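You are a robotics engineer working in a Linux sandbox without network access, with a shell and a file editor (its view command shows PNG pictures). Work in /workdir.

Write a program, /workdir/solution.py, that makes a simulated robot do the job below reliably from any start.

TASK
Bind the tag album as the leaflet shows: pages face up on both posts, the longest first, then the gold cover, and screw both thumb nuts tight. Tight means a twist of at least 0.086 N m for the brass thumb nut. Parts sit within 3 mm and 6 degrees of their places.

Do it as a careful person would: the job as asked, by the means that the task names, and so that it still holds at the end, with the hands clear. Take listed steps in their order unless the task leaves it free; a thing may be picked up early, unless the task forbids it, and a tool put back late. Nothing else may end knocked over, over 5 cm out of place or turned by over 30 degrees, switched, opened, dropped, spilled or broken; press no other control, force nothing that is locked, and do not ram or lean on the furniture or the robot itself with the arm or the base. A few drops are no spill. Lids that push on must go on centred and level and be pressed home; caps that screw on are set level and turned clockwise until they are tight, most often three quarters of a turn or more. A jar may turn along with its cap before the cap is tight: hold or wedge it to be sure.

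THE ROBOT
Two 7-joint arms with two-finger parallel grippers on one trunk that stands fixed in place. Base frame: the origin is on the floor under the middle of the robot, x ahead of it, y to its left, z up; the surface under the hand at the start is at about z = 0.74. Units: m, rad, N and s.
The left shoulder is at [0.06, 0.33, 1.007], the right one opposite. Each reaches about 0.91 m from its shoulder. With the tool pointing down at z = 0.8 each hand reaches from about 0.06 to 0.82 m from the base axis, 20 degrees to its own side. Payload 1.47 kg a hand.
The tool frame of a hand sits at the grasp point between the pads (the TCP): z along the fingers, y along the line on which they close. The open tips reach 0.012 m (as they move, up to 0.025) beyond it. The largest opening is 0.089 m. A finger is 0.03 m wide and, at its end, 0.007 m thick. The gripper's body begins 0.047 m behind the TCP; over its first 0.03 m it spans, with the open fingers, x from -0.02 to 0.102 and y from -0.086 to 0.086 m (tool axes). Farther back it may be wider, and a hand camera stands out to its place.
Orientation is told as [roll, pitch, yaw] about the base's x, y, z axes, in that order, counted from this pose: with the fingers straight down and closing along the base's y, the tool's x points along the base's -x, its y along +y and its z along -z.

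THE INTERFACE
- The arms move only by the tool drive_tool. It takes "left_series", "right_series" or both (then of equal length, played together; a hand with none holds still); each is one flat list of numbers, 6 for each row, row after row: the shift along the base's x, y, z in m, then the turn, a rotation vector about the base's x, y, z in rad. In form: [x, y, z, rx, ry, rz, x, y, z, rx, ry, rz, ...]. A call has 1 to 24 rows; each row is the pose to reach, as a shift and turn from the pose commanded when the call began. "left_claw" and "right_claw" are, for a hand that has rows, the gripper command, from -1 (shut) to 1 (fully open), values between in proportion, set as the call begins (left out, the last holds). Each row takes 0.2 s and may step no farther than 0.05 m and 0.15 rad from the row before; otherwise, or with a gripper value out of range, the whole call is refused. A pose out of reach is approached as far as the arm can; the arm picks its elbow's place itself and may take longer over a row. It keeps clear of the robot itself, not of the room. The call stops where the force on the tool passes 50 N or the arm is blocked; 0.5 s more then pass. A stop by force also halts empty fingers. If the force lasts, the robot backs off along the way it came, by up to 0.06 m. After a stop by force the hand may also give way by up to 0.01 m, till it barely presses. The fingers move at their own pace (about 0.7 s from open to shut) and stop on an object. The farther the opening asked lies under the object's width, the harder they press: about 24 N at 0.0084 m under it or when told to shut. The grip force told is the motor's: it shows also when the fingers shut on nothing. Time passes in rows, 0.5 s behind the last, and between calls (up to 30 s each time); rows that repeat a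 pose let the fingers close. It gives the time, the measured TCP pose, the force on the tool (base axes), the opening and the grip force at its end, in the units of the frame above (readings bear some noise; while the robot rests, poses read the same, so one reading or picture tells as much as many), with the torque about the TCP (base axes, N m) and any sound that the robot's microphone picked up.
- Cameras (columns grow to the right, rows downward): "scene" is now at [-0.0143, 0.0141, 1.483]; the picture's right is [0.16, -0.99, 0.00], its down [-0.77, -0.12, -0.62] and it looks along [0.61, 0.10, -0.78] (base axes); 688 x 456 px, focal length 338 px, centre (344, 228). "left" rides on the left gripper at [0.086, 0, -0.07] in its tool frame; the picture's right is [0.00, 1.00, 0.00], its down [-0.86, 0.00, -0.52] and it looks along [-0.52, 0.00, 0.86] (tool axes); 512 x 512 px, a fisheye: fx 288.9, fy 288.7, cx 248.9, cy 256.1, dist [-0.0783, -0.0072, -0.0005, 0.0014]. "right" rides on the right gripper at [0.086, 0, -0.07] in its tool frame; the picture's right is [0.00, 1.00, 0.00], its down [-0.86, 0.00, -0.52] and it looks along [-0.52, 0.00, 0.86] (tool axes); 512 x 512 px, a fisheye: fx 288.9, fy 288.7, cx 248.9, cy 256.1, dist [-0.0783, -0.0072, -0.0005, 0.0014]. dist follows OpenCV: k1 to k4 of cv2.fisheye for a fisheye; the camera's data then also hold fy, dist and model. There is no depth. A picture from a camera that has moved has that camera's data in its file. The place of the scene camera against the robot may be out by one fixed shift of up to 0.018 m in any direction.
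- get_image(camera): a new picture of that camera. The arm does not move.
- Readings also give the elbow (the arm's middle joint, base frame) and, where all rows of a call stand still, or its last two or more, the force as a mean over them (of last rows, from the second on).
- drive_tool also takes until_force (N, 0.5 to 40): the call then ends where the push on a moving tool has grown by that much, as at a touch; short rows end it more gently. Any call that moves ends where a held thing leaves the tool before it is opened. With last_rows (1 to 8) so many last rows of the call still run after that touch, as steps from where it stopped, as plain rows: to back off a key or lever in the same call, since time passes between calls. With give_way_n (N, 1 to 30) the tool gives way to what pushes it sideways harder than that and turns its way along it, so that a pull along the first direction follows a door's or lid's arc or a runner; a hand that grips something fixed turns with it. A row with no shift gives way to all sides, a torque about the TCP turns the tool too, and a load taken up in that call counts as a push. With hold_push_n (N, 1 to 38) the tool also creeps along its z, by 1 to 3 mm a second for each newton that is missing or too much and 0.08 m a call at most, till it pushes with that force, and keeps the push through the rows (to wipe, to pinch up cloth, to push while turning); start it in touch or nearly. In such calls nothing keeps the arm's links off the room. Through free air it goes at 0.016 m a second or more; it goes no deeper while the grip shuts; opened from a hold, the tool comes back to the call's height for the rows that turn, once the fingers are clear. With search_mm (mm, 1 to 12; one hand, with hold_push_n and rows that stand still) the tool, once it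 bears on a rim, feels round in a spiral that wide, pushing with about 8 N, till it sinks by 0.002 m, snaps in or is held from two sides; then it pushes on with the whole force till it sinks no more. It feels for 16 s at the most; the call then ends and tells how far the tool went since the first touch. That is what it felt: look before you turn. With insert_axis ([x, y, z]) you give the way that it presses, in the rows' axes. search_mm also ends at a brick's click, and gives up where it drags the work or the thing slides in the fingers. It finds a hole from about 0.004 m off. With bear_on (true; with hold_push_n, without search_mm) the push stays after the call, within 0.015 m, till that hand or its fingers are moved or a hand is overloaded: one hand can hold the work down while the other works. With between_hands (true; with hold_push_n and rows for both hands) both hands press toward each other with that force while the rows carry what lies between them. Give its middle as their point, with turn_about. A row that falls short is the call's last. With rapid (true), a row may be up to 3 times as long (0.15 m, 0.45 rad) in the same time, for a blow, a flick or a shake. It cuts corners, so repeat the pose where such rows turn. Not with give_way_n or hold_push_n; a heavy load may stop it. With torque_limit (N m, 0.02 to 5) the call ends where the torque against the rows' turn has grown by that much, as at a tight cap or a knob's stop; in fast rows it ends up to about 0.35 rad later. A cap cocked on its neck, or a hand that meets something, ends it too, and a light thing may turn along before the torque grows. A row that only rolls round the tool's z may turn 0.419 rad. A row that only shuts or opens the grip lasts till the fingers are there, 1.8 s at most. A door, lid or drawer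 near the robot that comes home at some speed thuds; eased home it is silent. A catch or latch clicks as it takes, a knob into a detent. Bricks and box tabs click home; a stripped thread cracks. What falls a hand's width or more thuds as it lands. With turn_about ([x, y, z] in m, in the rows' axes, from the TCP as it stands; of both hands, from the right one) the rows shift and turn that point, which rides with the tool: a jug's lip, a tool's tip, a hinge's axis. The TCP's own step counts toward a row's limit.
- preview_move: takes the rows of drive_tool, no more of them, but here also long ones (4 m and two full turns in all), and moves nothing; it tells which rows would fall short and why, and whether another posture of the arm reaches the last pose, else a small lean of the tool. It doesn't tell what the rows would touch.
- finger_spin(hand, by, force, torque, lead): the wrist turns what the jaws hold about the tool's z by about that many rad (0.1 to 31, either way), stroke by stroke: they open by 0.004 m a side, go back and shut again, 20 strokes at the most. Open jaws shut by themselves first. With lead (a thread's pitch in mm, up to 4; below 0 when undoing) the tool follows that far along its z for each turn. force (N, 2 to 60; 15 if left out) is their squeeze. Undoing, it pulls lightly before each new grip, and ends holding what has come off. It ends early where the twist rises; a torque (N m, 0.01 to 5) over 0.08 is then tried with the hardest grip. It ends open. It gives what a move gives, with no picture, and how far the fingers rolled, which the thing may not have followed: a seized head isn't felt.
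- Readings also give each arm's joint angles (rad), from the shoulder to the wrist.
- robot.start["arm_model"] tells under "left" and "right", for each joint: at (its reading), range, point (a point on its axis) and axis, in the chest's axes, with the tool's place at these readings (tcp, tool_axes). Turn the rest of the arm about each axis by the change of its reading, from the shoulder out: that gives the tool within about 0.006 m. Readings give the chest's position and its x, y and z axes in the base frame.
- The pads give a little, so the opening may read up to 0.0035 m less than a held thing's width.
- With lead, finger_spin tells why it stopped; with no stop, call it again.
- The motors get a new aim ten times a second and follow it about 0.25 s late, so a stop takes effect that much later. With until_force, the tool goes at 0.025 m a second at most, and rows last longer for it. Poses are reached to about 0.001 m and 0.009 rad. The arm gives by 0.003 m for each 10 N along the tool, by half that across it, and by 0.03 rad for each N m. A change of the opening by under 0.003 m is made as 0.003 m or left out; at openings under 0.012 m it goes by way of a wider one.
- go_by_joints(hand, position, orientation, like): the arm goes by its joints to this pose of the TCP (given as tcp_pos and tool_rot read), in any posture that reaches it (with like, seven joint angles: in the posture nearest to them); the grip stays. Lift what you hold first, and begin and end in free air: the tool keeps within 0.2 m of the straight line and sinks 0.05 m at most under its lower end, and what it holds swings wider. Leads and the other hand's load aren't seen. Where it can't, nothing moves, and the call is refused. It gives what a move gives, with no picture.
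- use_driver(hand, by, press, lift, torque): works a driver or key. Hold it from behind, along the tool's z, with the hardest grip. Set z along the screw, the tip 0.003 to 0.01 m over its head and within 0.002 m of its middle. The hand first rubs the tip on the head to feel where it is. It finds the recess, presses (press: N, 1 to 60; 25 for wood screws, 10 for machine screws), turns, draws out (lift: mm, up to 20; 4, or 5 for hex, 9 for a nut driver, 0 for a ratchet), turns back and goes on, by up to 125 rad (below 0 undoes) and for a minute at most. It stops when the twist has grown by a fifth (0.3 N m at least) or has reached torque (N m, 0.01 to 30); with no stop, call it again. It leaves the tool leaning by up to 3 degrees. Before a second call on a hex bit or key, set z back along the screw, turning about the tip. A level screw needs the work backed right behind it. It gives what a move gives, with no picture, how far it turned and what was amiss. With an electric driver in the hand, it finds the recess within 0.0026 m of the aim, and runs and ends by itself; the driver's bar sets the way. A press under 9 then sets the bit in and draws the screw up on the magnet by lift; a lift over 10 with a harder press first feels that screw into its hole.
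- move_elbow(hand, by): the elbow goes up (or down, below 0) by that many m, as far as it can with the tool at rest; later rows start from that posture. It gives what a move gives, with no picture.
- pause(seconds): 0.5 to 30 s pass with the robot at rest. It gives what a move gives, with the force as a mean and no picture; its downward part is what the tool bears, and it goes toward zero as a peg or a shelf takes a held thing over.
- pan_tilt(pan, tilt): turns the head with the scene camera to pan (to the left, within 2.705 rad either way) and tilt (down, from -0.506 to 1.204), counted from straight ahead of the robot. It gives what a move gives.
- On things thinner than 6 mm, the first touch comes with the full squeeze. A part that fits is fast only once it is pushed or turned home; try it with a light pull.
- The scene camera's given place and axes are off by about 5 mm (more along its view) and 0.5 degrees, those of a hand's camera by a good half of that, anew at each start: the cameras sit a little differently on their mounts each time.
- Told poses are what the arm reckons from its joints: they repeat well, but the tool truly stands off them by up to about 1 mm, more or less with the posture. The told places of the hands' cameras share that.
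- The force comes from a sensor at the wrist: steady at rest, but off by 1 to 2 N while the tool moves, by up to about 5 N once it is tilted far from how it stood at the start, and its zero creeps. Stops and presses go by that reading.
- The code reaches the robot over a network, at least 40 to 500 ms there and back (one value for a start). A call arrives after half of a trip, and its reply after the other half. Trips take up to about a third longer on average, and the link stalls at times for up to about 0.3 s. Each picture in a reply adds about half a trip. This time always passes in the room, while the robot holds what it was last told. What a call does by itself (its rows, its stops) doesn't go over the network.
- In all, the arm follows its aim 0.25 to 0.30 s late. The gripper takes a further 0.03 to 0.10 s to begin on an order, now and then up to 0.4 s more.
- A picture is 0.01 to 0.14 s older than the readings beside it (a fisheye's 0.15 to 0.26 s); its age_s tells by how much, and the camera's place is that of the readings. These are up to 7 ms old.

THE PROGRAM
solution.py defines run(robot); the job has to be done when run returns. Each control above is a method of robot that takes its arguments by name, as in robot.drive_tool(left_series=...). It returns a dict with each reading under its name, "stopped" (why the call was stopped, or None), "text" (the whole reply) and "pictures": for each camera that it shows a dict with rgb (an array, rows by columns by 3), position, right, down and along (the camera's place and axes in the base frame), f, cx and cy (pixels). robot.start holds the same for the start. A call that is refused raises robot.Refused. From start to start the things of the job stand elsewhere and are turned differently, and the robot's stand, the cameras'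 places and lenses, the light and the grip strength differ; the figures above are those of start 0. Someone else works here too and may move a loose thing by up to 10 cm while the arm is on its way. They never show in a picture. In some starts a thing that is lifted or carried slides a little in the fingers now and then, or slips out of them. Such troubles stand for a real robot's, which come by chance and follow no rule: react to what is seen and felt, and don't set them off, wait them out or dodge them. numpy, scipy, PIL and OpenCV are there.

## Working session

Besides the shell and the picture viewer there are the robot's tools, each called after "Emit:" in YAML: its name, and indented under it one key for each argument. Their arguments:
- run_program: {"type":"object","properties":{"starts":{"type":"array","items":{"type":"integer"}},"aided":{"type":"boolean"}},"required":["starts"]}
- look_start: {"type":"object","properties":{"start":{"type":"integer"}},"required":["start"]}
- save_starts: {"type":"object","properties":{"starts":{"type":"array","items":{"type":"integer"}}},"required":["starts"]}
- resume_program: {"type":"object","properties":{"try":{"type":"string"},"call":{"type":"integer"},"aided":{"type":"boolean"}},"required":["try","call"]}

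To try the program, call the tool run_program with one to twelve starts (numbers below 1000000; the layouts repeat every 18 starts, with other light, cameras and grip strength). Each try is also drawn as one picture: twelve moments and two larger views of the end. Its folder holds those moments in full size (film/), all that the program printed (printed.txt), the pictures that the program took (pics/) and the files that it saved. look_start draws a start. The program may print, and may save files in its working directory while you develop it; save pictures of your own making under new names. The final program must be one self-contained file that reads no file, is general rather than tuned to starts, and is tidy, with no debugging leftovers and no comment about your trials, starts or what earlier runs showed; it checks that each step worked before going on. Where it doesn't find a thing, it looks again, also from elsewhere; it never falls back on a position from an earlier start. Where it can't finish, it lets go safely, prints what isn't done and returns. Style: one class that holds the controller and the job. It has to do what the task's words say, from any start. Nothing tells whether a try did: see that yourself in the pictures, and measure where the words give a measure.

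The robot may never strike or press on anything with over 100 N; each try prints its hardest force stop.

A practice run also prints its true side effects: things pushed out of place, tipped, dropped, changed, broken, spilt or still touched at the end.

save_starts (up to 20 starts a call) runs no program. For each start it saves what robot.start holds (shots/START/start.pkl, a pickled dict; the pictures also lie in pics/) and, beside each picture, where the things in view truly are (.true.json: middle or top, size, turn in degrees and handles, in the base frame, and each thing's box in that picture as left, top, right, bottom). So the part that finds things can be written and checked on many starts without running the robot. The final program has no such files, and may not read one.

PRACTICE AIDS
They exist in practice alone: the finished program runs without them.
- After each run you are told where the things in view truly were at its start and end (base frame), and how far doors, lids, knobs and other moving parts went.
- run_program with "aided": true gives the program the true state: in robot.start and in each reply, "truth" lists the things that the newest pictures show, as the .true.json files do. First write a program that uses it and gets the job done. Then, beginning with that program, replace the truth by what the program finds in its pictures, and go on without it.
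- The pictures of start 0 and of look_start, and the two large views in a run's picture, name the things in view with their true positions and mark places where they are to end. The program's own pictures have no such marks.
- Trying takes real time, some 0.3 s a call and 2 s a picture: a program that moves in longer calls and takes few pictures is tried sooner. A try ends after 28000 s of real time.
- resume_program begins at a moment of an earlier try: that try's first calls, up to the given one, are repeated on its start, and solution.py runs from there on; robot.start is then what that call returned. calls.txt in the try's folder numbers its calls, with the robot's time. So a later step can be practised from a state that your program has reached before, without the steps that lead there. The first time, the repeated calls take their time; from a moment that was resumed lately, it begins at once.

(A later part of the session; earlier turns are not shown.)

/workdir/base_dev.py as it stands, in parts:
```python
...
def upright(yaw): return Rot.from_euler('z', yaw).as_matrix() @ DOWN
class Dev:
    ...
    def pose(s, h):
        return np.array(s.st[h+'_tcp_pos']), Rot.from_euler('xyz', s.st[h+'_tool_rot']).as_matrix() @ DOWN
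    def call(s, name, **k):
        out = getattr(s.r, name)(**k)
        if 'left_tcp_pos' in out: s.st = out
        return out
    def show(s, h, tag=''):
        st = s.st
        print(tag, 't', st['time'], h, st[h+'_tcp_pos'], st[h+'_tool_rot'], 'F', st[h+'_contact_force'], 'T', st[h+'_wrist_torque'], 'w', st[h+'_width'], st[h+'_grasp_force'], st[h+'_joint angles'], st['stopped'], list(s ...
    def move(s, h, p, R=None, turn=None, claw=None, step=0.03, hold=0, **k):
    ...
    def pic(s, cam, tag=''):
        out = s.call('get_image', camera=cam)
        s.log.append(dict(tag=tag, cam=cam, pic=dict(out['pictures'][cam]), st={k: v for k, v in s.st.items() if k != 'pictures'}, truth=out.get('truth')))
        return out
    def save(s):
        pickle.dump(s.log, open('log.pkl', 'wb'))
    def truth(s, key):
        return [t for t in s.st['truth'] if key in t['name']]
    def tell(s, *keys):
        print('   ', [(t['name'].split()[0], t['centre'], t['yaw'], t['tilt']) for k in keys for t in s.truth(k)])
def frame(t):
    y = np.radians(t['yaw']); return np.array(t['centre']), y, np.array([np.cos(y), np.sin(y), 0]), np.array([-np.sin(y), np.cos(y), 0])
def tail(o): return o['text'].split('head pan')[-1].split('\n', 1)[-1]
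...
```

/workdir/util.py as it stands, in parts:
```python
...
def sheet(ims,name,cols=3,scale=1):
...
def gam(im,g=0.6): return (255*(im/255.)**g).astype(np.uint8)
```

```bash
cd /workdir; R=$(ls -d runs/* | tail -1); echo $R; cut -c1-200 $R/printed.txt | head -22; tail -1 $R/calls.txt; python3 -c "
from util import *
L=pickle.load(open('$R/log.pkl','rb'))
sheet([l['pic']['rgb'] for l in [L[9],L[13],L[-6]]+L[-5:]],'a',4)
"
```

```text
runs/004_start1
 t 2.4 right [0.4195, -0.3201, 0.8999] [0.002, 0.003, -1.567] F [-0.1, -0.1, -0.2] T [0.02, -0.01, -0.01] w 0.0888 0.0 [0.023, -0.281, 0.003, 2.536, 0.005, 0.885, -1.552] None []
, tilt: [0.047, 0.885]
 t 7.6 left [0.4199, 0.3597, 0.9002] [-0.002, 0.0, -1.571] F [-0.1, -0.1, 0.0] T [0.04, 0.0, 0.01] w 0.0888 0.0 [-0.052, -0.276, -0.03, 2.529, -0.01, 0.888, 1.497] None []
, tilt: [0.047, 0.885]
grip t 14.5 right [0.5068, -0.1193, 0.7734] [0.002, -0.001, -1.566] F [-0.2, 0.1, 0.1] T [0.0, -0.04, 0.0] w 0.056 18.4 [0.255, 0.394, 0.185, 2.15, -0.129, 0.606, -1.044] None []
over t 21.7 right [0.571, 0.1038, 0.785] [-0.002, 0.0, -1.66] F [-0.2, 0.3, -0.3] T [-0.04, -0.03, -0.01] w 0.056 17.9 [0.578, 0.915, 0.195, 1.22, -0.18, 1.025, -0.689] None []
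set t 25.1 right [0.5698, 0.1033, 0.7636] [-0.002, 0.0, -1.66] F [-0.6, -0.3, 1.2] T [0.0, -0.02, -0.01] w 0.056 17.8 [0.579, 0.942, 0.192, 1.234, -0.185, 0.983, -0.684] None []
    [('red', [0.57, 0.104, 0.748], -95.0, 0), ('album', [0.57, 0.098, 0.751], -95.0, 0)]
    [('red', [0.57, 0.104, 0.744], -95.0, 0), ('album', [0.57, 0.098, 0.751], -95.0, 0)]
park t 32.2 right [0.42, -0.32, 0.9004] [0.009, 0.002, -1.573] F [-0.5, 0.2, 0.0] T [-0.03, -0.06, -0.01] w 0.0668 0.1 [0.028, -0.286, -0.002, 2.541, 0.002, 0.878, -1.543] None []
grip t 39.4 left [0.6611, 0.28, 0.7742] [0.001, -0.005, -1.571] F [0.3, -0.3, 2.6] T [0.11, 0.05, 0.0] w 0.056 17.7 [0.059, 0.682, 0.028, 1.649, -0.017, 0.808, 1.662] None []
over t 46.7 left [0.5708, 0.1087, 0.7855] [0.007, -0.002, -1.66] F [0.0, -0.1, 0.0] T [0.03, 0.02, 0.01] w 0.056 18.0 [0.314, 0.527, 0.103, 1.883, -0.08, 0.73, 1.943] None []
set t 50.3 left [0.5708, 0.1086, 0.7666] [0.003, 0.007, -1.66] F [0.1, -0.5, 0.8] T [0.07, 0.02, 0.01] w 0.056 18.4 [0.325, 0.569, 0.093, 1.878, -0.091, 0.7, 1.953] stopped in row 11 (left hand): the 
    [('green', [0.571, 0.109, 0.75], -95.0, 0), ('album', [0.57, 0.098, 0.751], -95.0, 0)]
    [('green', [0.571, 0.109, 0.746], -95.0, 0), ('album', [0.57, 0.098, 0.751], -95.0, 0)]
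park t 56.4 left [0.4201, 0.3597, 0.9007] [0.0, -0.005, -1.567] F [0.0, -0.1, 0.1] T [0.03, 0.0, 0.01] w 0.0668 0.1 [0.031, -0.278, -0.112, 2.529, -0.033, 0.89, 1.517] None []
grip t 62.6 left [0.4878, 0.2804, 0.7731] [0.002, -0.004, -1.569] F [0.1, -0.3, 0.2] T [0.06, 0.01, 0.01] w 0.056 18.9 [0.117, 0.232, -0.003, 2.396, 0.007, 0.51, 1.682] None []
over t 69.9 left [0.5718, 0.1151, 0.7852] [0.004, -0.003, -1.656] F [0.2, -0.4, -0.3] T [0.06, 0.03, 0.01] w 0.056 18.1 [0.332, 0.524, 0.07, 1.887, -0.049, 0.73, 1.915] None []
set t 72.9 left [0.5715, 0.1139, 0.7679] [-0.002, -0.002, -1.658] F [-0.5, -0.1, 2.7] T [0.06, 0.1, -0.01] w 0.056 18.1 [0.337, 0.56, 0.066, 1.883, -0.052, 0.698, 1.918] None []
    [('white', [0.572, 0.113, 0.752], -95.0, 0), ('album', [0.57, 0.098, 0.751], -95.0, 0)]
    [('white', [0.571, 0.114, 0.749], -95.0, 0), ('album', [0.57, 0.098, 0.751], -95.0, 0)]
park t 79.0 left [0.4195, 0.3604, 0.8996] [0.0, 0.005, -1.569] F [0.2, -0.3, -0.1] T [0.05, 0.04, 0.0] w 0.0668 0.1 [0.058, -0.278, -0.134, 2.531, -0.054, 0.887, 1.534] None []
111 167.1 s get_image
```

View /workdir/my/a.png

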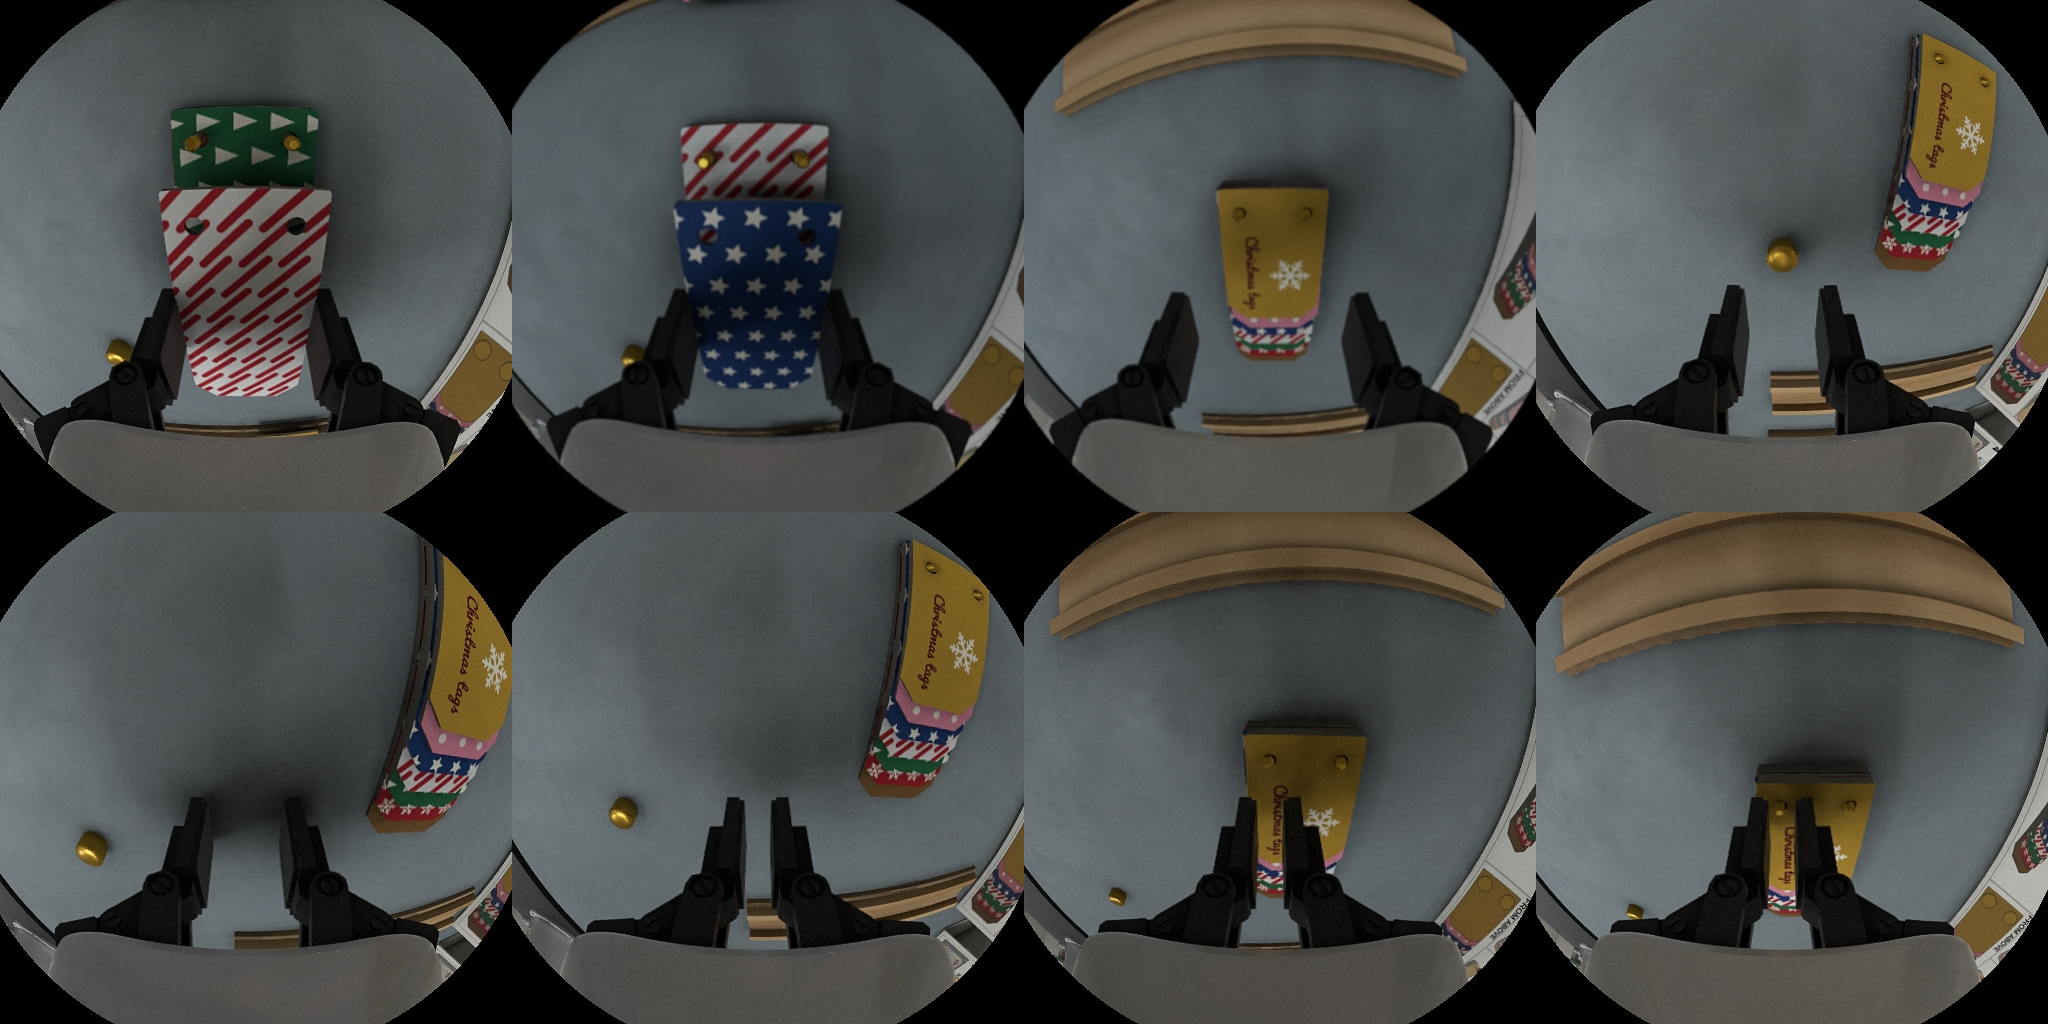

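```bash
cd /workdir; cat base_dev.py > solution.py; cat >> solution.py <<'E'
def run(robot):
    d = Dev(robot); d.call('pause', seconds=0.5)
    h = 'left'
    n = max(d.truth('thumb'), key=lambda t: t['centre'][1]); c = np.array(n['centre'])
    d.move(h, d.pose(h)[0] + [0, 0, 0.03])
    d.move(h, np.r_[c[:2], 0.82], upright(-1.57), claw=-0.3)
    g = np.r_[c[:2], 0.74 + 0.0247 + 0.003]
    d.move(h, g, upright(-1.57), step=0.005, until_force=4); d.move(h, g, upright(-1.57)); d.pic(h, 'nutlow')
    d.move(h, g, upright(-1.57), claw=-0.75, hold=4); d.show(h, 'grip')
    d.move(h, g + [0, 0, 0.035], upright(-1.57)); d.pic(h, 'nutheld'); d.tell('thumb')
    b, byaw, bx, by = frame(d.truth('back')[0])
    q = b - 0.063*bx - 0.017*by; q[2] = g[2] + 0.035
    d.move(h, q + 0.02*bx, upright(byaw)); d.pic(h, 'nutnear')
    q[2] = g[2] + 0.027
    d.move(h, q, upright(byaw)); d.move(h, q, upright(byaw)); d.pic(h, 'nutover'); d.show(h, 'over'); print(q); d.tell('thumb', 'back')
    q[2] = g[2] + 0.012
    o = d.move(h, q, upright(byaw), step=0.001, until_force=4); d.show(h, 'set'); d.tell('thumb', 'back'); d.pic(h, 'set')
    for i in range(2):
        o = d.call('finger_spin', hand=h, by=6.0, lead=0.8, torque=0.12); d.show(h, 'spin'); print(tail(o)); d.tell('thumb', 'back'); d.pic(h, 'spin')
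    print([k for k in o])
    d.save()
E
```

```text
(no output)
```

Emit:
resume_program:
  try: "004_start1"
  call: 111
  aided: true

```text
start 1: the program ran to its end; ended at 233 s after 20 calls; force stops 0; side effects: none; picture: runs/005_start1/film.png
truly, at the start (base frame, m): album back middle [0.57, 0.098, 0.751], turned -95.0 degrees; red album page middle [0.507, -0.119, 0.757], turned -90.0 degrees; green album page middle [0.66, 0.279, 0.757], turned -90.0 degrees; white album page middle [0.488, 0.28, 0.757], turned -90.0 degrees; blue album page middle [0.679, -0.118, 0.757], turned -90.0 degrees; pink album page middle [0.574, 0.279, 0.757], turned -90.0 degrees; gold album cover middle [0.593, -0.119, 0.757], turned -90.0 degrees; brass thumb nut middle [0.479, 0.038, 0.747], turned -18.0 degrees; brass thumb nut middle [0.616, -0.195, 0.747], turned 153.0 degrees; page rest middle [0.574, 0.279, 0.748], turned -90.0 degrees; white joy topper middle [0.505, -0.29, 0.765], turned -90.0 degrees; silver jewel middle [0.58, -0.33, 0.765], turned -90.0 degrees; page rest middle [0.593, -0.119, 0.748], turned -90.0 degrees; rainbow trimmings board middle [0.59, -0.29, 0.751], turned -90.0 degrees; thick rainbow tag middle [0.655, -0.257, 0.763], turned -90.0 degrees; berry sprig middle [0.635, -0.329, 0.765], turned -90.0 degrees
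truly, at the end (base frame, m): album back middle [0.543, 0.101, 0.751], turned -120.0 degrees; red album page middle [0.547, 0.106, 0.744], turned -120.0 degrees; green album page middle [0.55, 0.111, 0.746], turned -120.0 degrees; white album page middle [0.552, 0.116, 0.749], turned -120.0 degrees; blue album page middle [0.556, 0.12, 0.751], turned -118.0 degrees; pink album page middle [0.558, 0.124, 0.754], turned -118.0 degrees; gold album cover middle [0.561, 0.129, 0.756], turned -118.0 degrees; brass thumb nut middle [0.56, 0.164, 0.767], turned 4.0 degrees; brass thumb nut middle [0.616, -0.195, 0.747], turned 153.0 degrees; page rest middle [0.574, 0.279, 0.748], turned -90.0 degrees; white joy topper middle [0.505, -0.29, 0.765], turned -90.0 degrees; silver jewel middle [0.58, -0.33, 0.765], turned -90.0 degrees; rainbow trimmings board middle [0.59, -0.29, 0.751], turned -90.0 degrees; berry sprig middle [0.635, -0.329, 0.765], turned -90.0 degrees; thick rainbow tag middle [0.655, -0.257, 0.763], turned -90.0 degrees; page rest middle [0.593, -0.118, 0.748], turned -89.0 degrees
grip t 177.7 left [0.3912, 0.0149, 0.7685] [-0.005, 0.005, -1.569] F [0.3, -0.3, 0.0] T [0.04, 0.05, 0.01] w 0.018 17.0 [0.574, 0.319, 0.182, 2.286, -0.108, 0.552, 2.412] None []
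    [('brass', [0.391, 0.014, 0.782], -21.0, 0), ('brass', [0.616, -0.195, 0.747], 153.0, 0)]
over t 183.6 left [0.5596, 0.1634, 0.7943] [0.002, -0.002, -1.658] F [0.2, -0.1, -0.3] T [0.01, 0.04, 0.02] w 0.018 16.6 [0.257, 0.429, 0.068, 2.009, -0.042, 0.702, 1.834] None []
[0.5595555  0.16324191 0.7947    ]
    [('brass', [0.56, 0.164, 0.774], -26.0, 0), ('brass', [0.616, -0.195, 0.747], 153.0, 0), ('album', [0.571, 0.099, 0.751], -95.0, 0)]
set t 186.5 left [0.5604, 0.1641, 0.7888] [0.0, 0.002, -1.655] F [0.4, 0.0, 0.6] T [0.02, 0.08, 0.02] w 0.018 16.6 [0.258, 0.443, 0.065, 2.005, -0.045, 0.696, 1.84] stopped in row 9 (left hand): the force on the tool changed by as much as was asked; the commanded pose now lies on the row's line, as far along as the tool got []
    [('brass', [0.561, 0.164, 0.769], -30.0, 0), ('brass', [0.616, -0.195, 0.747], 153.0, 0), ('album', [0.571, 0.1, 0.751], -96.0, 0)]
spin t 205.1 left [0.5591, 0.1643, 0.7881] [0.003, -0.009, 1.77] F [0.3, 0.0, -0.2] T [0.01, 0.04, 0.0] w 0.0264 0.1 [-0.15, 0.503, 0.501, 1.991, -0.36, 0.742, -0.801] None []
fingers rolled: 6.004
strokes: 3
    [('brass', [0.559, 0.164, 0.768], -14.0, 0), ('brass', [0.616, -0.195, 0.747], 153.0, 0), ('album', [0.563, 0.099, 0.751], -102.0, 0)]
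spin t 232.5 left [0.5596, 0.1643, 0.7877] [0.0, -0.01, 2.049] F [0.2, 0.1, -0.1] T [-0.01, 0.04, 0.02] w 0.0264 0.1 [-0.035, 0.478, 0.377, 1.995, -0.271, 0.723, -0.583] None []
fingers rolled: 6.004
strokes: 4
    [('brass', [0.56, 0.164, 0.767], 4.0, 0), ('brass', [0.616, -0.195, 0.747], 153.0, 0), ('album', [0.543, 0.101, 0.751], -120.0, 0)]
['stopped', 'text', 'time', 'left_tcp_pos', 'left_tool_rot', 'left_contact_force', 'left_mean force', 'left_wrist_torque', 'left_width', 'left_grasp_force', 'left_joint angles', 'left_elbow', 'right_tcp_pos', 'right_tool_rot', 'right_contact_force', 'right_mean force', 'right_wrist_torque', 'right_width', 'right_grasp_force', 'right_joint angles', 'right_elbow', 'chest position', 'chest axes', 'head pan, tilt', 'fingers rolled', 'strokes', 'truth', 'pictures']
```

```bash
cd /workdir; R=$(ls -d runs/* | tail -1); echo $R; tail -18 $R/calls.txt; python3 -c "
from util import *
L=pickle.load(open('$R/log.pkl','rb'))
sheet([gam(l['pic']['rgb'][200:400,140:380],.75) for l in L[:1]+L[2:]],'a',3,2.5)
"
```

```text
runs/005_start1
114 171.8 s drive_tool
115 174.8 s drive_tool
116 175.7 s drive_tool
117 175.9 s get_image
118 177.7 s drive_tool
119 178.8 s drive_tool
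120 179.0 s get_image
121 181.5 s drive_tool
122 181.6 s get_image
123 182.7 s drive_tool
124 183.6 s drive_tool
125 183.8 s get_image
126 186.5 s drive_tool
127 186.7 s get_image
128 205.1 s finger_spin
129 205.3 s get_image
130 232.5 s finger_spin
131 232.7 s get_image
```

View /workdir/my/a.png

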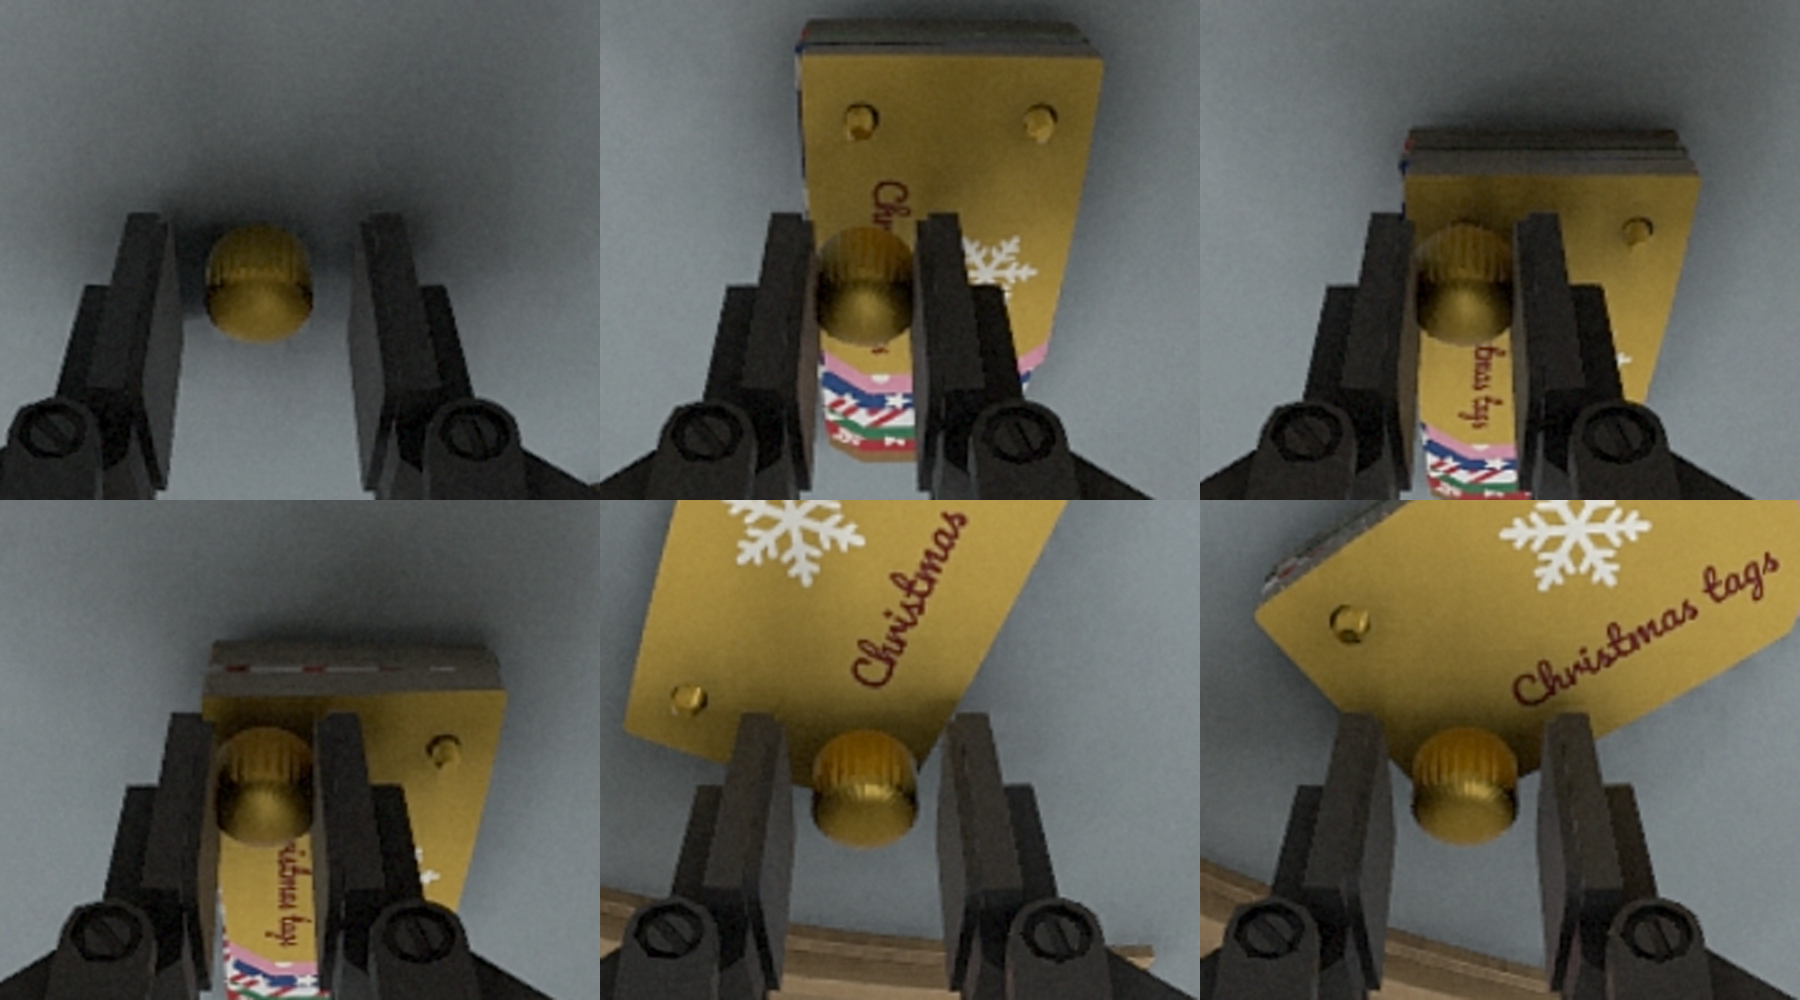

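```bash
cd /workdir; cat base_dev.py > solution.py; cat >> solution.py <<'E'
def run(robot):
    d = Dev(robot); d.call('pause', seconds=0.5)
    b, byaw, bx, by = frame(d.truth('back')[0])
    h = 'right'
    R = Rot.from_rotvec(by*np.radians(35)).as_matrix() @ upright(byaw)
    tip = b + bx*(0.135 - 0.076); tip[2] = 0.745
    p = tip - R @ [-0.015, 0, 0.024]
    d.move(h, p + [0, 0, 0.06] + 0.03*bx, R, claw=-0.6); d.move(h, p + [0, 0, 0.008], R); d.show(h)
    d.move(h, p - [0, 0, 0.004], R, step=0.002, until_force=3); d.show(h, 'touch'); print(p)
    o = d.call('drive_tool', right_series=[0.0]*6*6, hold_push_n=10, bear_on=True, insert_axis=[0, 0, -1]); d.show(h, 'bear'); print(tail(o)); d.tell('back'); d.pic(h); d.pic('scene')
    h = 'left'
    b, byaw, bx, by = frame(d.truth('back')[0])
    q = b - 0.063*bx - 0.017*by; q[2] = 0.7947
    d.move(h, q, upright(byaw + 1.1)); d.move(h, q, upright(byaw + 1.1)); d.show(h, 'over')
    q[2] = 0.78
    o = d.move(h, q, upright(byaw + 1.1), step=0.001, until_force=3); d.show(h, 'set'); d.tell('thumb', 'back'); d.pic('right')
    def brief(tag):
        st = d.st; n = max(d.truth('thumb'), key=lambda t: t['centre'][1]); k = d.truth('back')[0]
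        print(tag, st['time'], st['left_tcp_pos'], st['left_tool_rot'], st['left_contact_force'], st['left_wrist_torque'], st['left_width'], st['left_joint angles'][6], st['right_contact_force'], n['centre'], n['yaw'], k['centre'][:2], k['yaw'], st['stopped'])
    S = 2.8
    for i in range(16):
        y0 = d.st['left_tool_rot'][2]
        rows = [[0, 0, -0.0008*S/6.283*(j+1)/20, 0, 0, -S*(j+1)/20] for j in range(20)]
        o = d.call('drive_tool', left_series=list(np.ravel(rows)), torque_limit=0.06); brief('turn')
        if o['stopped']: break
        d.call('drive_tool', left_series=[0.0]*6, left_claw=-0.45)
        rows = [[0, 0, 0, 0, 0, S*(j+1)/8] for j in range(8)]
        d.call('drive_tool', left_series=list(np.ravel(rows)))
        d.call('drive_tool', left_series=[0.0]*6, left_claw=-1); brief('grip')
    d.pic('right'); d.pic('left'); d.pic('scene')
    for i in range(12):
        o = d.call('drive_tool', left_series=[0, 0, 0, 0, 0, -0.05]); brief('step'); print(tail(o))
    d.save()
E
sed -i "s/^def tail.*/def tail(o): return o['text'].split('head pan')[-1].split(']', 1)[-1]/" base_dev.py solution.py
```

```text
(no output)
```

Emit:
resume_program:
  try: "005_start1"
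  call: 122
  aided: true

```text
start 1: the program ran to its end; ended at 327 s after 71 calls; force stops 0; side effects: album red is still touched; album green is still touched; album nut is still touched; picture: runs/006_start1/film.png
truly, at the start (base frame, m): album back middle [0.57, 0.098, 0.751], turned -95.0 degrees; red album page middle [0.507, -0.119, 0.757], turned -90.0 degrees; green album page middle [0.66, 0.279, 0.757], turned -90.0 degrees; white album page middle [0.488, 0.28, 0.757], turned -90.0 degrees; blue album page middle [0.679, -0.118, 0.757], turned -90.0 degrees; pink album page middle [0.574, 0.279, 0.757], turned -90.0 degrees; gold album cover middle [0.593, -0.119, 0.757], turned -90.0 degrees; brass thumb nut middle [0.479, 0.038, 0.747], turned -18.0 degrees; brass thumb nut middle [0.616, -0.195, 0.747], turned 153.0 degrees; page rest middle [0.574, 0.279, 0.748], turned -90.0 degrees; white joy topper middle [0.505, -0.29, 0.765], turned -90.0 degrees; silver jewel middle [0.58, -0.33, 0.765], turned -90.0 degrees; page rest middle [0.593, -0.119, 0.748], turned -90.0 degrees; rainbow trimmings board middle [0.59, -0.29, 0.751], turned -90.0 degrees; thick rainbow tag middle [0.655, -0.257, 0.763], turned -90.0 degrees; berry sprig middle [0.635, -0.329, 0.765], turned -90.0 degrees
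truly, at the end (base frame, m): album back middle [0.572, 0.101, 0.751], turned -95.0 degrees; red album page middle [0.572, 0.106, 0.744], turned -95.0 degrees; green album page middle [0.573, 0.112, 0.746], turned -94.0 degrees; white album page middle [0.573, 0.117, 0.749], turned -94.0 degrees; blue album page middle [0.574, 0.123, 0.751], turned -95.0 degrees; pink album page middle [0.575, 0.128, 0.754], turned -94.0 degrees; gold album cover middle [0.575, 0.133, 0.756], turned -95.0 degrees; brass thumb nut middle [0.56, 0.165, 0.764], turned -98.0 degrees; page rest middle [0.574, 0.279, 0.748], turned -90.0 degrees; page rest middle [0.593, -0.118, 0.748], turned -89.0 degrees; album leaflet middle [0.849, 0.031, 0.873], turned -92.0 degrees; thick rainbow tag middle [0.655, -0.257, 0.763], turned -90.0 degrees; rainbow trimmings board middle [0.59, -0.29, 0.751], turned -90.0 degrees; white joy topper middle [0.505, -0.29, 0.765], turned -90.0 degrees; berry sprig middle [0.635, -0.329, 0.765], turned -90.0 degrees; fir sprig middle [0.69, -0.328, 0.765], turned -90.0 degrees
1.0, -0.1, 10.0] [0.56, 0.165, 0.765] 65.0 [0.572, 0.101] -95.0 None
turn 313.7 [0.5593, 0.1649, 0.7841] [-0.004, 0.002, -2.988] [0.9, -0.2, 0.1] [0.05, 0.04, -0.01] 0.0176 0.609 [-0.9, -0.2, 9.7] [0.56, 0.165, 0.764] -72.0 [0.572, 0.101] -95.0 stopped in row 18 (left hand): the torque grew by the amount asked; the commanded pose is now the measured one
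step 315.5 [0.5592, 0.1649, 0.7841] [-0.004, 0.002, -3.028] [0.4, 0.1, 0.0] [0.01, 0.01, 0.05] 0.0176 0.571 [-0.8, -0.1, 9.6] [0.56, 0.165, 0.764] -73.0 [0.572, 0.101] -95.0 None

step 316.4 [0.5591, 0.1649, 0.7841] [-0.002, 0.004, -3.08] [0.7, 0.0, 0.0] [0.03, 0.0, 0.05] 0.0176 0.525 [-1.0, -0.4, 9.6] [0.56, 0.165, 0.764] -75.0 [0.572, 0.101] -95.0 None

step 317.3 [0.559, 0.1649, 0.7841] [-0.002, 0.003, -3.129] [0.6, -0.2, -0.1] [0.02, 0.01, 0.05] 0.0176 0.48 [-1.0, -0.1, 9.8] [0.56, 0.165, 0.764] -78.0 [0.572, 0.101] -95.0 None

step 318.3 [0.5589, 0.165, 0.7841] [-0.002, 0.003, 3.102] [0.5, -0.1, -0.1] [0.01, 0.04, 0.05] 0.0176 0.433 [-1.0, -0.2, 9.5] [0.56, 0.165, 0.764] -80.0 [0.571, 0.101] -95.0 None

step 320.0 [0.5592, 0.165, 0.7841] [-0.002, 0.002, 3.049] [-1.6, 0.1, -0.1] [0.03, 0.07, -0.01] 0.0176 0.382 [-0.9, 0.0, 9.4] [0.56, 0.165, 0.764] -82.0 [0.572, 0.101] -95.0 None

step 321.7 [0.5596, 0.1651, 0.7841] [-0.002, 0.004, 3.004] [1.9, -0.1, -0.1] [0.02, 0.03, 0.07] 0.0176 0.342 [-0.8, -0.1, 9.7] [0.56, 0.165, 0.764] -83.0 [0.572, 0.101] -95.0 None

step 322.6 [0.5593, 0.1652, 0.784] [-0.001, 0.005, 2.95] [0.9, 0.0, 0.0] [0.02, 0.03, 0.07] 0.0176 0.293 [-0.9, 0.1, 9.3] [0.56, 0.165, 0.764] -86.0 [0.572, 0.101] -95.0 None

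step 323.6 [0.5593, 0.1652, 0.784] [-0.001, 0.005, 2.905] [0.8, 0.0, -0.1] [0.03, 0.01, 0.07] 0.0176 0.25 [-0.9, -0.2, 9.6] [0.56, 0.165, 0.764] -88.0 [0.572, 0.101] -95.0 None

step 324.5 [0.5593, 0.1652, 0.784] [-0.002, 0.005, 2.855] [0.7, 0.0, 0.0] [0.02, 0.02, 0.07] 0.0176 0.206 [-0.9, 0.0, 9.6] [0.56, 0.165, 0.764] -91.0 [0.572, 0.101] -95.0 None

step 325.4 [0.5592, 0.1652, 0.784] [-0.002, 0.007, 2.801] [0.7, 0.0, -0.2] [0.04, 0.02, 0.07] 0.0176 0.157 [-0.7, 0.1, 9.7] [0.56, 0.165, 0.764] -94.0 [0.572, 0.101] -95.0 None

step 326.4 [0.5592, 0.1653, 0.784] [-0.002, 0.007, 2.752] [0.8, -0.1, -0.1] [0.05, 0.03, 0.07] 0.0176 0.112 [-0.9, 0.2, 9.5] [0.56, 0.165, 0.764] -96.0 [0.572, 0.101] -95.0 None

step 327.3 [0.5592, 0.1653, 0.784] [-0.002, 0.007, 2.707] [0.5, -0.1, -0.1] [0.04, 0.0, 0.07] 0.0176 0.07 [-0.6, 0.1, 9.7] [0.56, 0.165, 0.764] -98.0 [0.572, 0.101] -95.0 None
```

```bash
cd /workdir; R=$(ls -d runs/* | tail -1); echo $R; head -36 $R/printed.txt | cut -c1-330; python3 -c "
from util import *
L=pickle.load(open('$R/log.pkl','rb'))
sheet([gam(l['pic']['rgb'],.75) for l in L],'a',3)
"
```

```text
runs/006_start1
 t 187.6 right [0.5657, 0.039, 0.7813] [-0.002, 0.611, -1.663] F [0.0, 0.5, 0.0] T [-0.03, 0.0, -0.01] w 0.0176 0.2 [0.393, 0.634, 0.169, 1.847, 0.953, 0.489, -1.785] None []
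touch t 189.7 right [0.5649, 0.0389, 0.7736] [0.0, 0.611, -1.663] F [-0.1, 0.1, 0.5] T [0.01, -0.02, -0.03] w 0.0176 0.5 [0.387, 0.651, 0.178, 1.843, 0.96, 0.476, -1.799] stopped in row 7 (right hand): the force on the tool changed by as much as was asked; the commanded pose now lies on the row's line, as far along as the tool g
[0.56572895 0.03875159 0.7732633 ]
bear t 191.6 right [0.5654, 0.0392, 0.7732] [0.004, 0.614, -1.66] F [-2.5, -1.2, 10.5] T [-0.05, 0.11, 0.01] w 0.018 0.6 [0.382, 0.654, 0.185, 1.841, 0.965, 0.473, -1.81] None []

    [('album', [0.571, 0.1, 0.751], -95.0, 0)]
over t 195.4 left [0.56, 0.1649, 0.7947] [-0.007, 0.0, -0.558] F [0.1, 0.0, -0.3] T [-0.01, 0.02, 0.01] w 0.018 16.2 [0.442, 0.433, -0.131, 2.004, 0.096, 0.712, 2.833] None []
set t 197.6 left [0.5596, 0.1647, 0.7893] [-0.007, 0.0, -0.558] F [0.9, 0.0, -0.4] T [-0.01, 0.04, 0.01] w 0.018 16.9 [0.442, 0.443, -0.131, 2.007, 0.098, 0.698, 2.833] stopped in row 7 (left hand): the force on the tool changed by as much as was asked; the commanded pose now lies on the row's line, as far along as the tool got 
    [('brass', [0.56, 0.164, 0.769], 32.0, 0), ('album', [0.571, 0.1, 0.751], -95.0, 0)]
turn 203.4 [0.5594, 0.1644, 0.7889] [-0.005, 0.004, 2.927] [0.9, 0.3, -0.1] [0.0, 0.02, 0.01] 0.018 0.288 [-2.2, -0.9, 10.1] [0.56, 0.165, 0.768] -128.0 [0.571, 0.1] -95.0 None
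grip 208.3 [0.5599, 0.1643, 0.7882] [-0.002, -0.002, -0.559] [0.2, 0.2, -0.2] [0.0, 0.05, 0.0] 0.018 2.822 [-2.0, -0.7, 9.8] [0.56, 0.165, 0.768] -128.0 [0.571, 0.1] -95.0 None
turn 214.7 [0.5594, 0.1647, 0.7879] [-0.002, 0.0, 2.92] [1.0, 0.4, -0.1] [0.0, 0.03, 0.03] 0.018 0.264 [-2.0, -0.3, 9.7] [0.56, 0.165, 0.768] 71.0 [0.572, 0.1] -95.0 None
grip 219.4 [0.5594, 0.165, 0.7884] [-0.003, 0.0, -0.555] [0.6, 0.5, -0.1] [0.0, 0.03, 0.01] 0.0176 2.824 [-1.9, -0.6, 9.8] [0.56, 0.165, 0.768] 71.0 [0.572, 0.1] -95.0 None
turn 225.4 [0.5598, 0.1645, 0.7881] [-0.002, 0.0, 2.921] [1.2, 0.2, -0.1] [-0.01, -0.02, -0.01] 0.0176 0.269 [-1.4, -0.4, 9.4] [0.56, 0.165, 0.767] -89.0 [0.571, 0.1] -95.0 None
grip 229.9 [0.56, 0.1643, 0.7884] [-0.004, 0.0, -0.56] [0.1, 1.1, 0.2] [-0.01, 0.03, 0.01] 0.0176 2.826 [-1.9, -0.7, 9.9] [0.56, 0.165, 0.767] -89.0 [0.571, 0.1] -95.0 None
turn 235.5 [0.5595, 0.1647, 0.788] [-0.002, 0.003, 2.925] [0.7, 0.4, 0.1] [0.0, 0.07, 0.0] 0.0176 0.278 [-1.4, 0.0, 9.8] [0.561, 0.165, 0.767] 110.0 [0.572, 0.1] -95.0 None
grip 240.1 [0.5599, 0.165, 0.7873] [-0.003, 0.005, -0.56] [0.6, 1.7, 0.8] [0.04, 0.0, 0.03] 0.0176 2.829 [-1.4, -0.5, 9.2] [0.56, 0.165, 0.767] 111.0 [0.572, 0.1] -95.0 None
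turn 244.8 [0.5597, 0.1647, 0.7869] [-0.005, 0.005, 2.922] [0.8, 0.3, 0.0] [0.0, 0.0, -0.01] 0.0176 0.281 [-1.2, -0.2, 9.5] [0.56, 0.165, 0.767] -50.0 [0.572, 0.1] -95.0 None
grip 249.4 [0.5597, 0.1648, 0.7874] [-0.002, 0.009, -0.56] [-0.5, 0.4, 0.1] [0.04, 0.05, 0.02] 0.0176 2.836 [-1.3, -0.4, 9.6] [0.56, 0.165, 0.767] -50.0 [0.572, 0.1] -95.0 None
turn 254.1 [0.5595, 0.1648, 0.787] [0.0, 0.002, 2.923] [1.0, 0.1, 0.0] [0.02, 0.0, 0.0] 0.0176 0.278 [-1.1, 0.1, 9.4] [0.56, 0.165, 0.766] 150.0 [0.571, 0.1] -95.0 None
grip 258.7 [0.5596, 0.1648, 0.7868] [0.0, 0.0, -0.561] [0.6, 0.6, 0.0] [0.03, 0.01, 0.03] 0.018 2.819 [-1.1, -0.2, 9.5] [0.559, 0.165, 0.766] 149.0 [0.571, 0.1] -95.0 None
turn 263.5 [0.5595, 0.1651, 0.7864] [-0.002, 0.002, 2.923] [0.9, 0.0, 0.0] [0.04, 0.05, 0.02] 0.018 0.279 [-1.2, -0.1, 9.5] [0.56, 0.165, 0.766] -11.0 [0.572, 0.1] -95.0 None
grip 268.1 [0.5596, 0.1651, 0.7865] [-0.003, 0.002, -0.559] [1.0, 0.6, 0.0] [0.03, 0.04, 0.02] 0.018 2.833 [-1.2, -0.2, 9.6] [0.56, 0.165, 0.766] -12.0 [0.571, 0.1] -95.0 None
turn 272.8 [0.5591, 0.1647, 0.7863] [-0.003, 0.002, 2.924] [0.5, 0.2, 0.5] [0.03, 0.02, 0.0] 0.018 0.283 [-0.6, 0.3, 9.2] [0.56, 0.165, 0.766] -172.0 [0.571, 0.1] -95.0 None
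grip 277.4 [0.5594, 0.1645, 0.7862] [0.002, 0.004, -0.564] [0.6, -0.3, 0.0] [0.05, 0.03, 0.02] 0.018 2.819 [-1.2, 0.0, 9.6] [0.559, 0.165, 0.766] -173.0 [0.571, 0.1] -95.0 None
turn 282.1 [0.5594, 0.1648, 0.7858] [0.0, 0.003, 2.925] [0.7, 0.0, 0.0] [0.04, 0.05, -0.01] 0.018 0.265 [-0.9, 0.1, 9.5] [0.56, 0.165, 0.765] 27.0 [0.572, 0.1] -95.0 None
grip 286.7 [0.5599, 0.1648, 0.7856] [0.0, 0.004, -0.56] [0.7, -0.1, -0.2] [0.06, 0.01, -0.01] 0.0176 2.822 [-0.9, 0.2, 9.4] [0.56, 0.165, 0.765] 27.0 [0.572, 0.1] -95.0 None
turn 293.8 [0.5593, 0.1648, 0.785] [0.0, 0.004, 2.924] [0.7, 0.0, 0.0] [0.02, 0.04, 0.0] 0.0176 0.271 [-0.7, 0.1, 9.4] [0.56, 0.165, 0.765] -133.0 [0.572, 0.1] -95.0 None
grip 298.4 [0.5595, 0.1647, 0.7854] [-0.004, -0.001, -0.558] [0.5, 0.0, 0.0] [0.06, 0.0, 0.02] 0.0176 2.824 [-1.2, -0.4, 9.8] [0.56, 0.165, 0.765] -134.0 [0.571, 0.1] -95.0 None
turn 303.1 [0.5592, 0.1649, 0.7849] [-0.002, 0.002, 2.921] [0.8, 0.2, -0.1] [0.02, 0.07, 0.02] 0.0176 0.274 [-1.1, -0.2, 9.9] [0.56, 0.165, 0.765] 65.0 [0.572, 0.101] -95.0 None
grip 307.9 [0.5594, 0.1649, 0.7846] [-0.002, -0.002, -0.558] [0.9, 0.5, 0.0] [0.05, 0.03, 0.01] 0.018 2.833 [-1.0, -0.1, 10.0] [0.56, 0.165, 0.765] 65.0 [0.572, 0.101] -95.0 None
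turn 313.7 [0.5593, 0.1649, 0.7841] [-0.004, 0.002, -2.988] [0.9, -0.2, 0.1] [0.05, 0.04, -0.01] 0.0176 0.609 [-0.9, -0.2, 9.7] [0.56, 0.165, 0.764] -72.0 [0.572, 0.101] -95.0 stopped in row 18 (left hand): the torque grew by the amount asked; the commanded pose is now the measured one
step 315.5 [0.5592, 0.1649, 0.7841] [-0.004, 0.002, -3.028] [0.4, 0.1, 0.0] [0.01, 0.01, 0.05] 0.0176 0.571 [-0.8, -0.1, 9.6] [0.56, 0.165, 0.764] -73.0 [0.572, 0.101] -95.0 None

step 316.4 [0.5591, 0.1649, 0.7841] [-0.002, 0.004, -3.08] [0.7, 0.0, 0.0] [0.03, 0.0, 0.05] 0.0176 0.525 [-1.0, -0.4, 9.6] [0.56, 0.165, 0.764] -75.0 [0.572, 0.101] -95.0 None
```

```bash
cd /workdir; tail -1 runs/006_start1/calls.txt; cp my/a.png my/hold.png; cat base_dev.py > solution.py; cat >> solution.py <<'E'
def run(robot):
    d = Dev(robot)
    def brief(tag):
        st = d.st; n = max(d.truth('thumb'), key=lambda t: t['centre'][1]); k = d.truth('back')[0]
        print(tag, st['time'], st['left_tcp_pos'][2], st['left_tool_rot'][2], st['left_contact_force'], st['left_wrist_torque'][2], st['left_grasp_force'], st['right_contact_force'], n['centre'][2], n['yaw'], k['yaw'], (st['stopped'] or '')[:50], tail(st).strip()[:150])
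    for i in range(3): d.call('pause', seconds=1.0); brief('pause')
    for k in range(2):
        d.call('drive_tool', left_series=[0.0]*6, left_claw=-0.45); brief('open')
        S = 2.8
        d.call('drive_tool', left_series=list(np.ravel([[0, 0, 0, 0, 0, S*(j+1)/8] for j in range(8)]))); brief('back')
        d.call('drive_tool', left_series=[0.0]*6, left_claw=-1); brief('grip')
        for i in range(14):
            d.call('drive_tool', left_series=[0, 0, -0.000015, 0, 0, -0.1, 0, 0, -0.00003, 0, 0, -0.2]); brief('step')
    d.pic('right')
    d.save()
E
```

```text
193 327.3 s drive_tool
```

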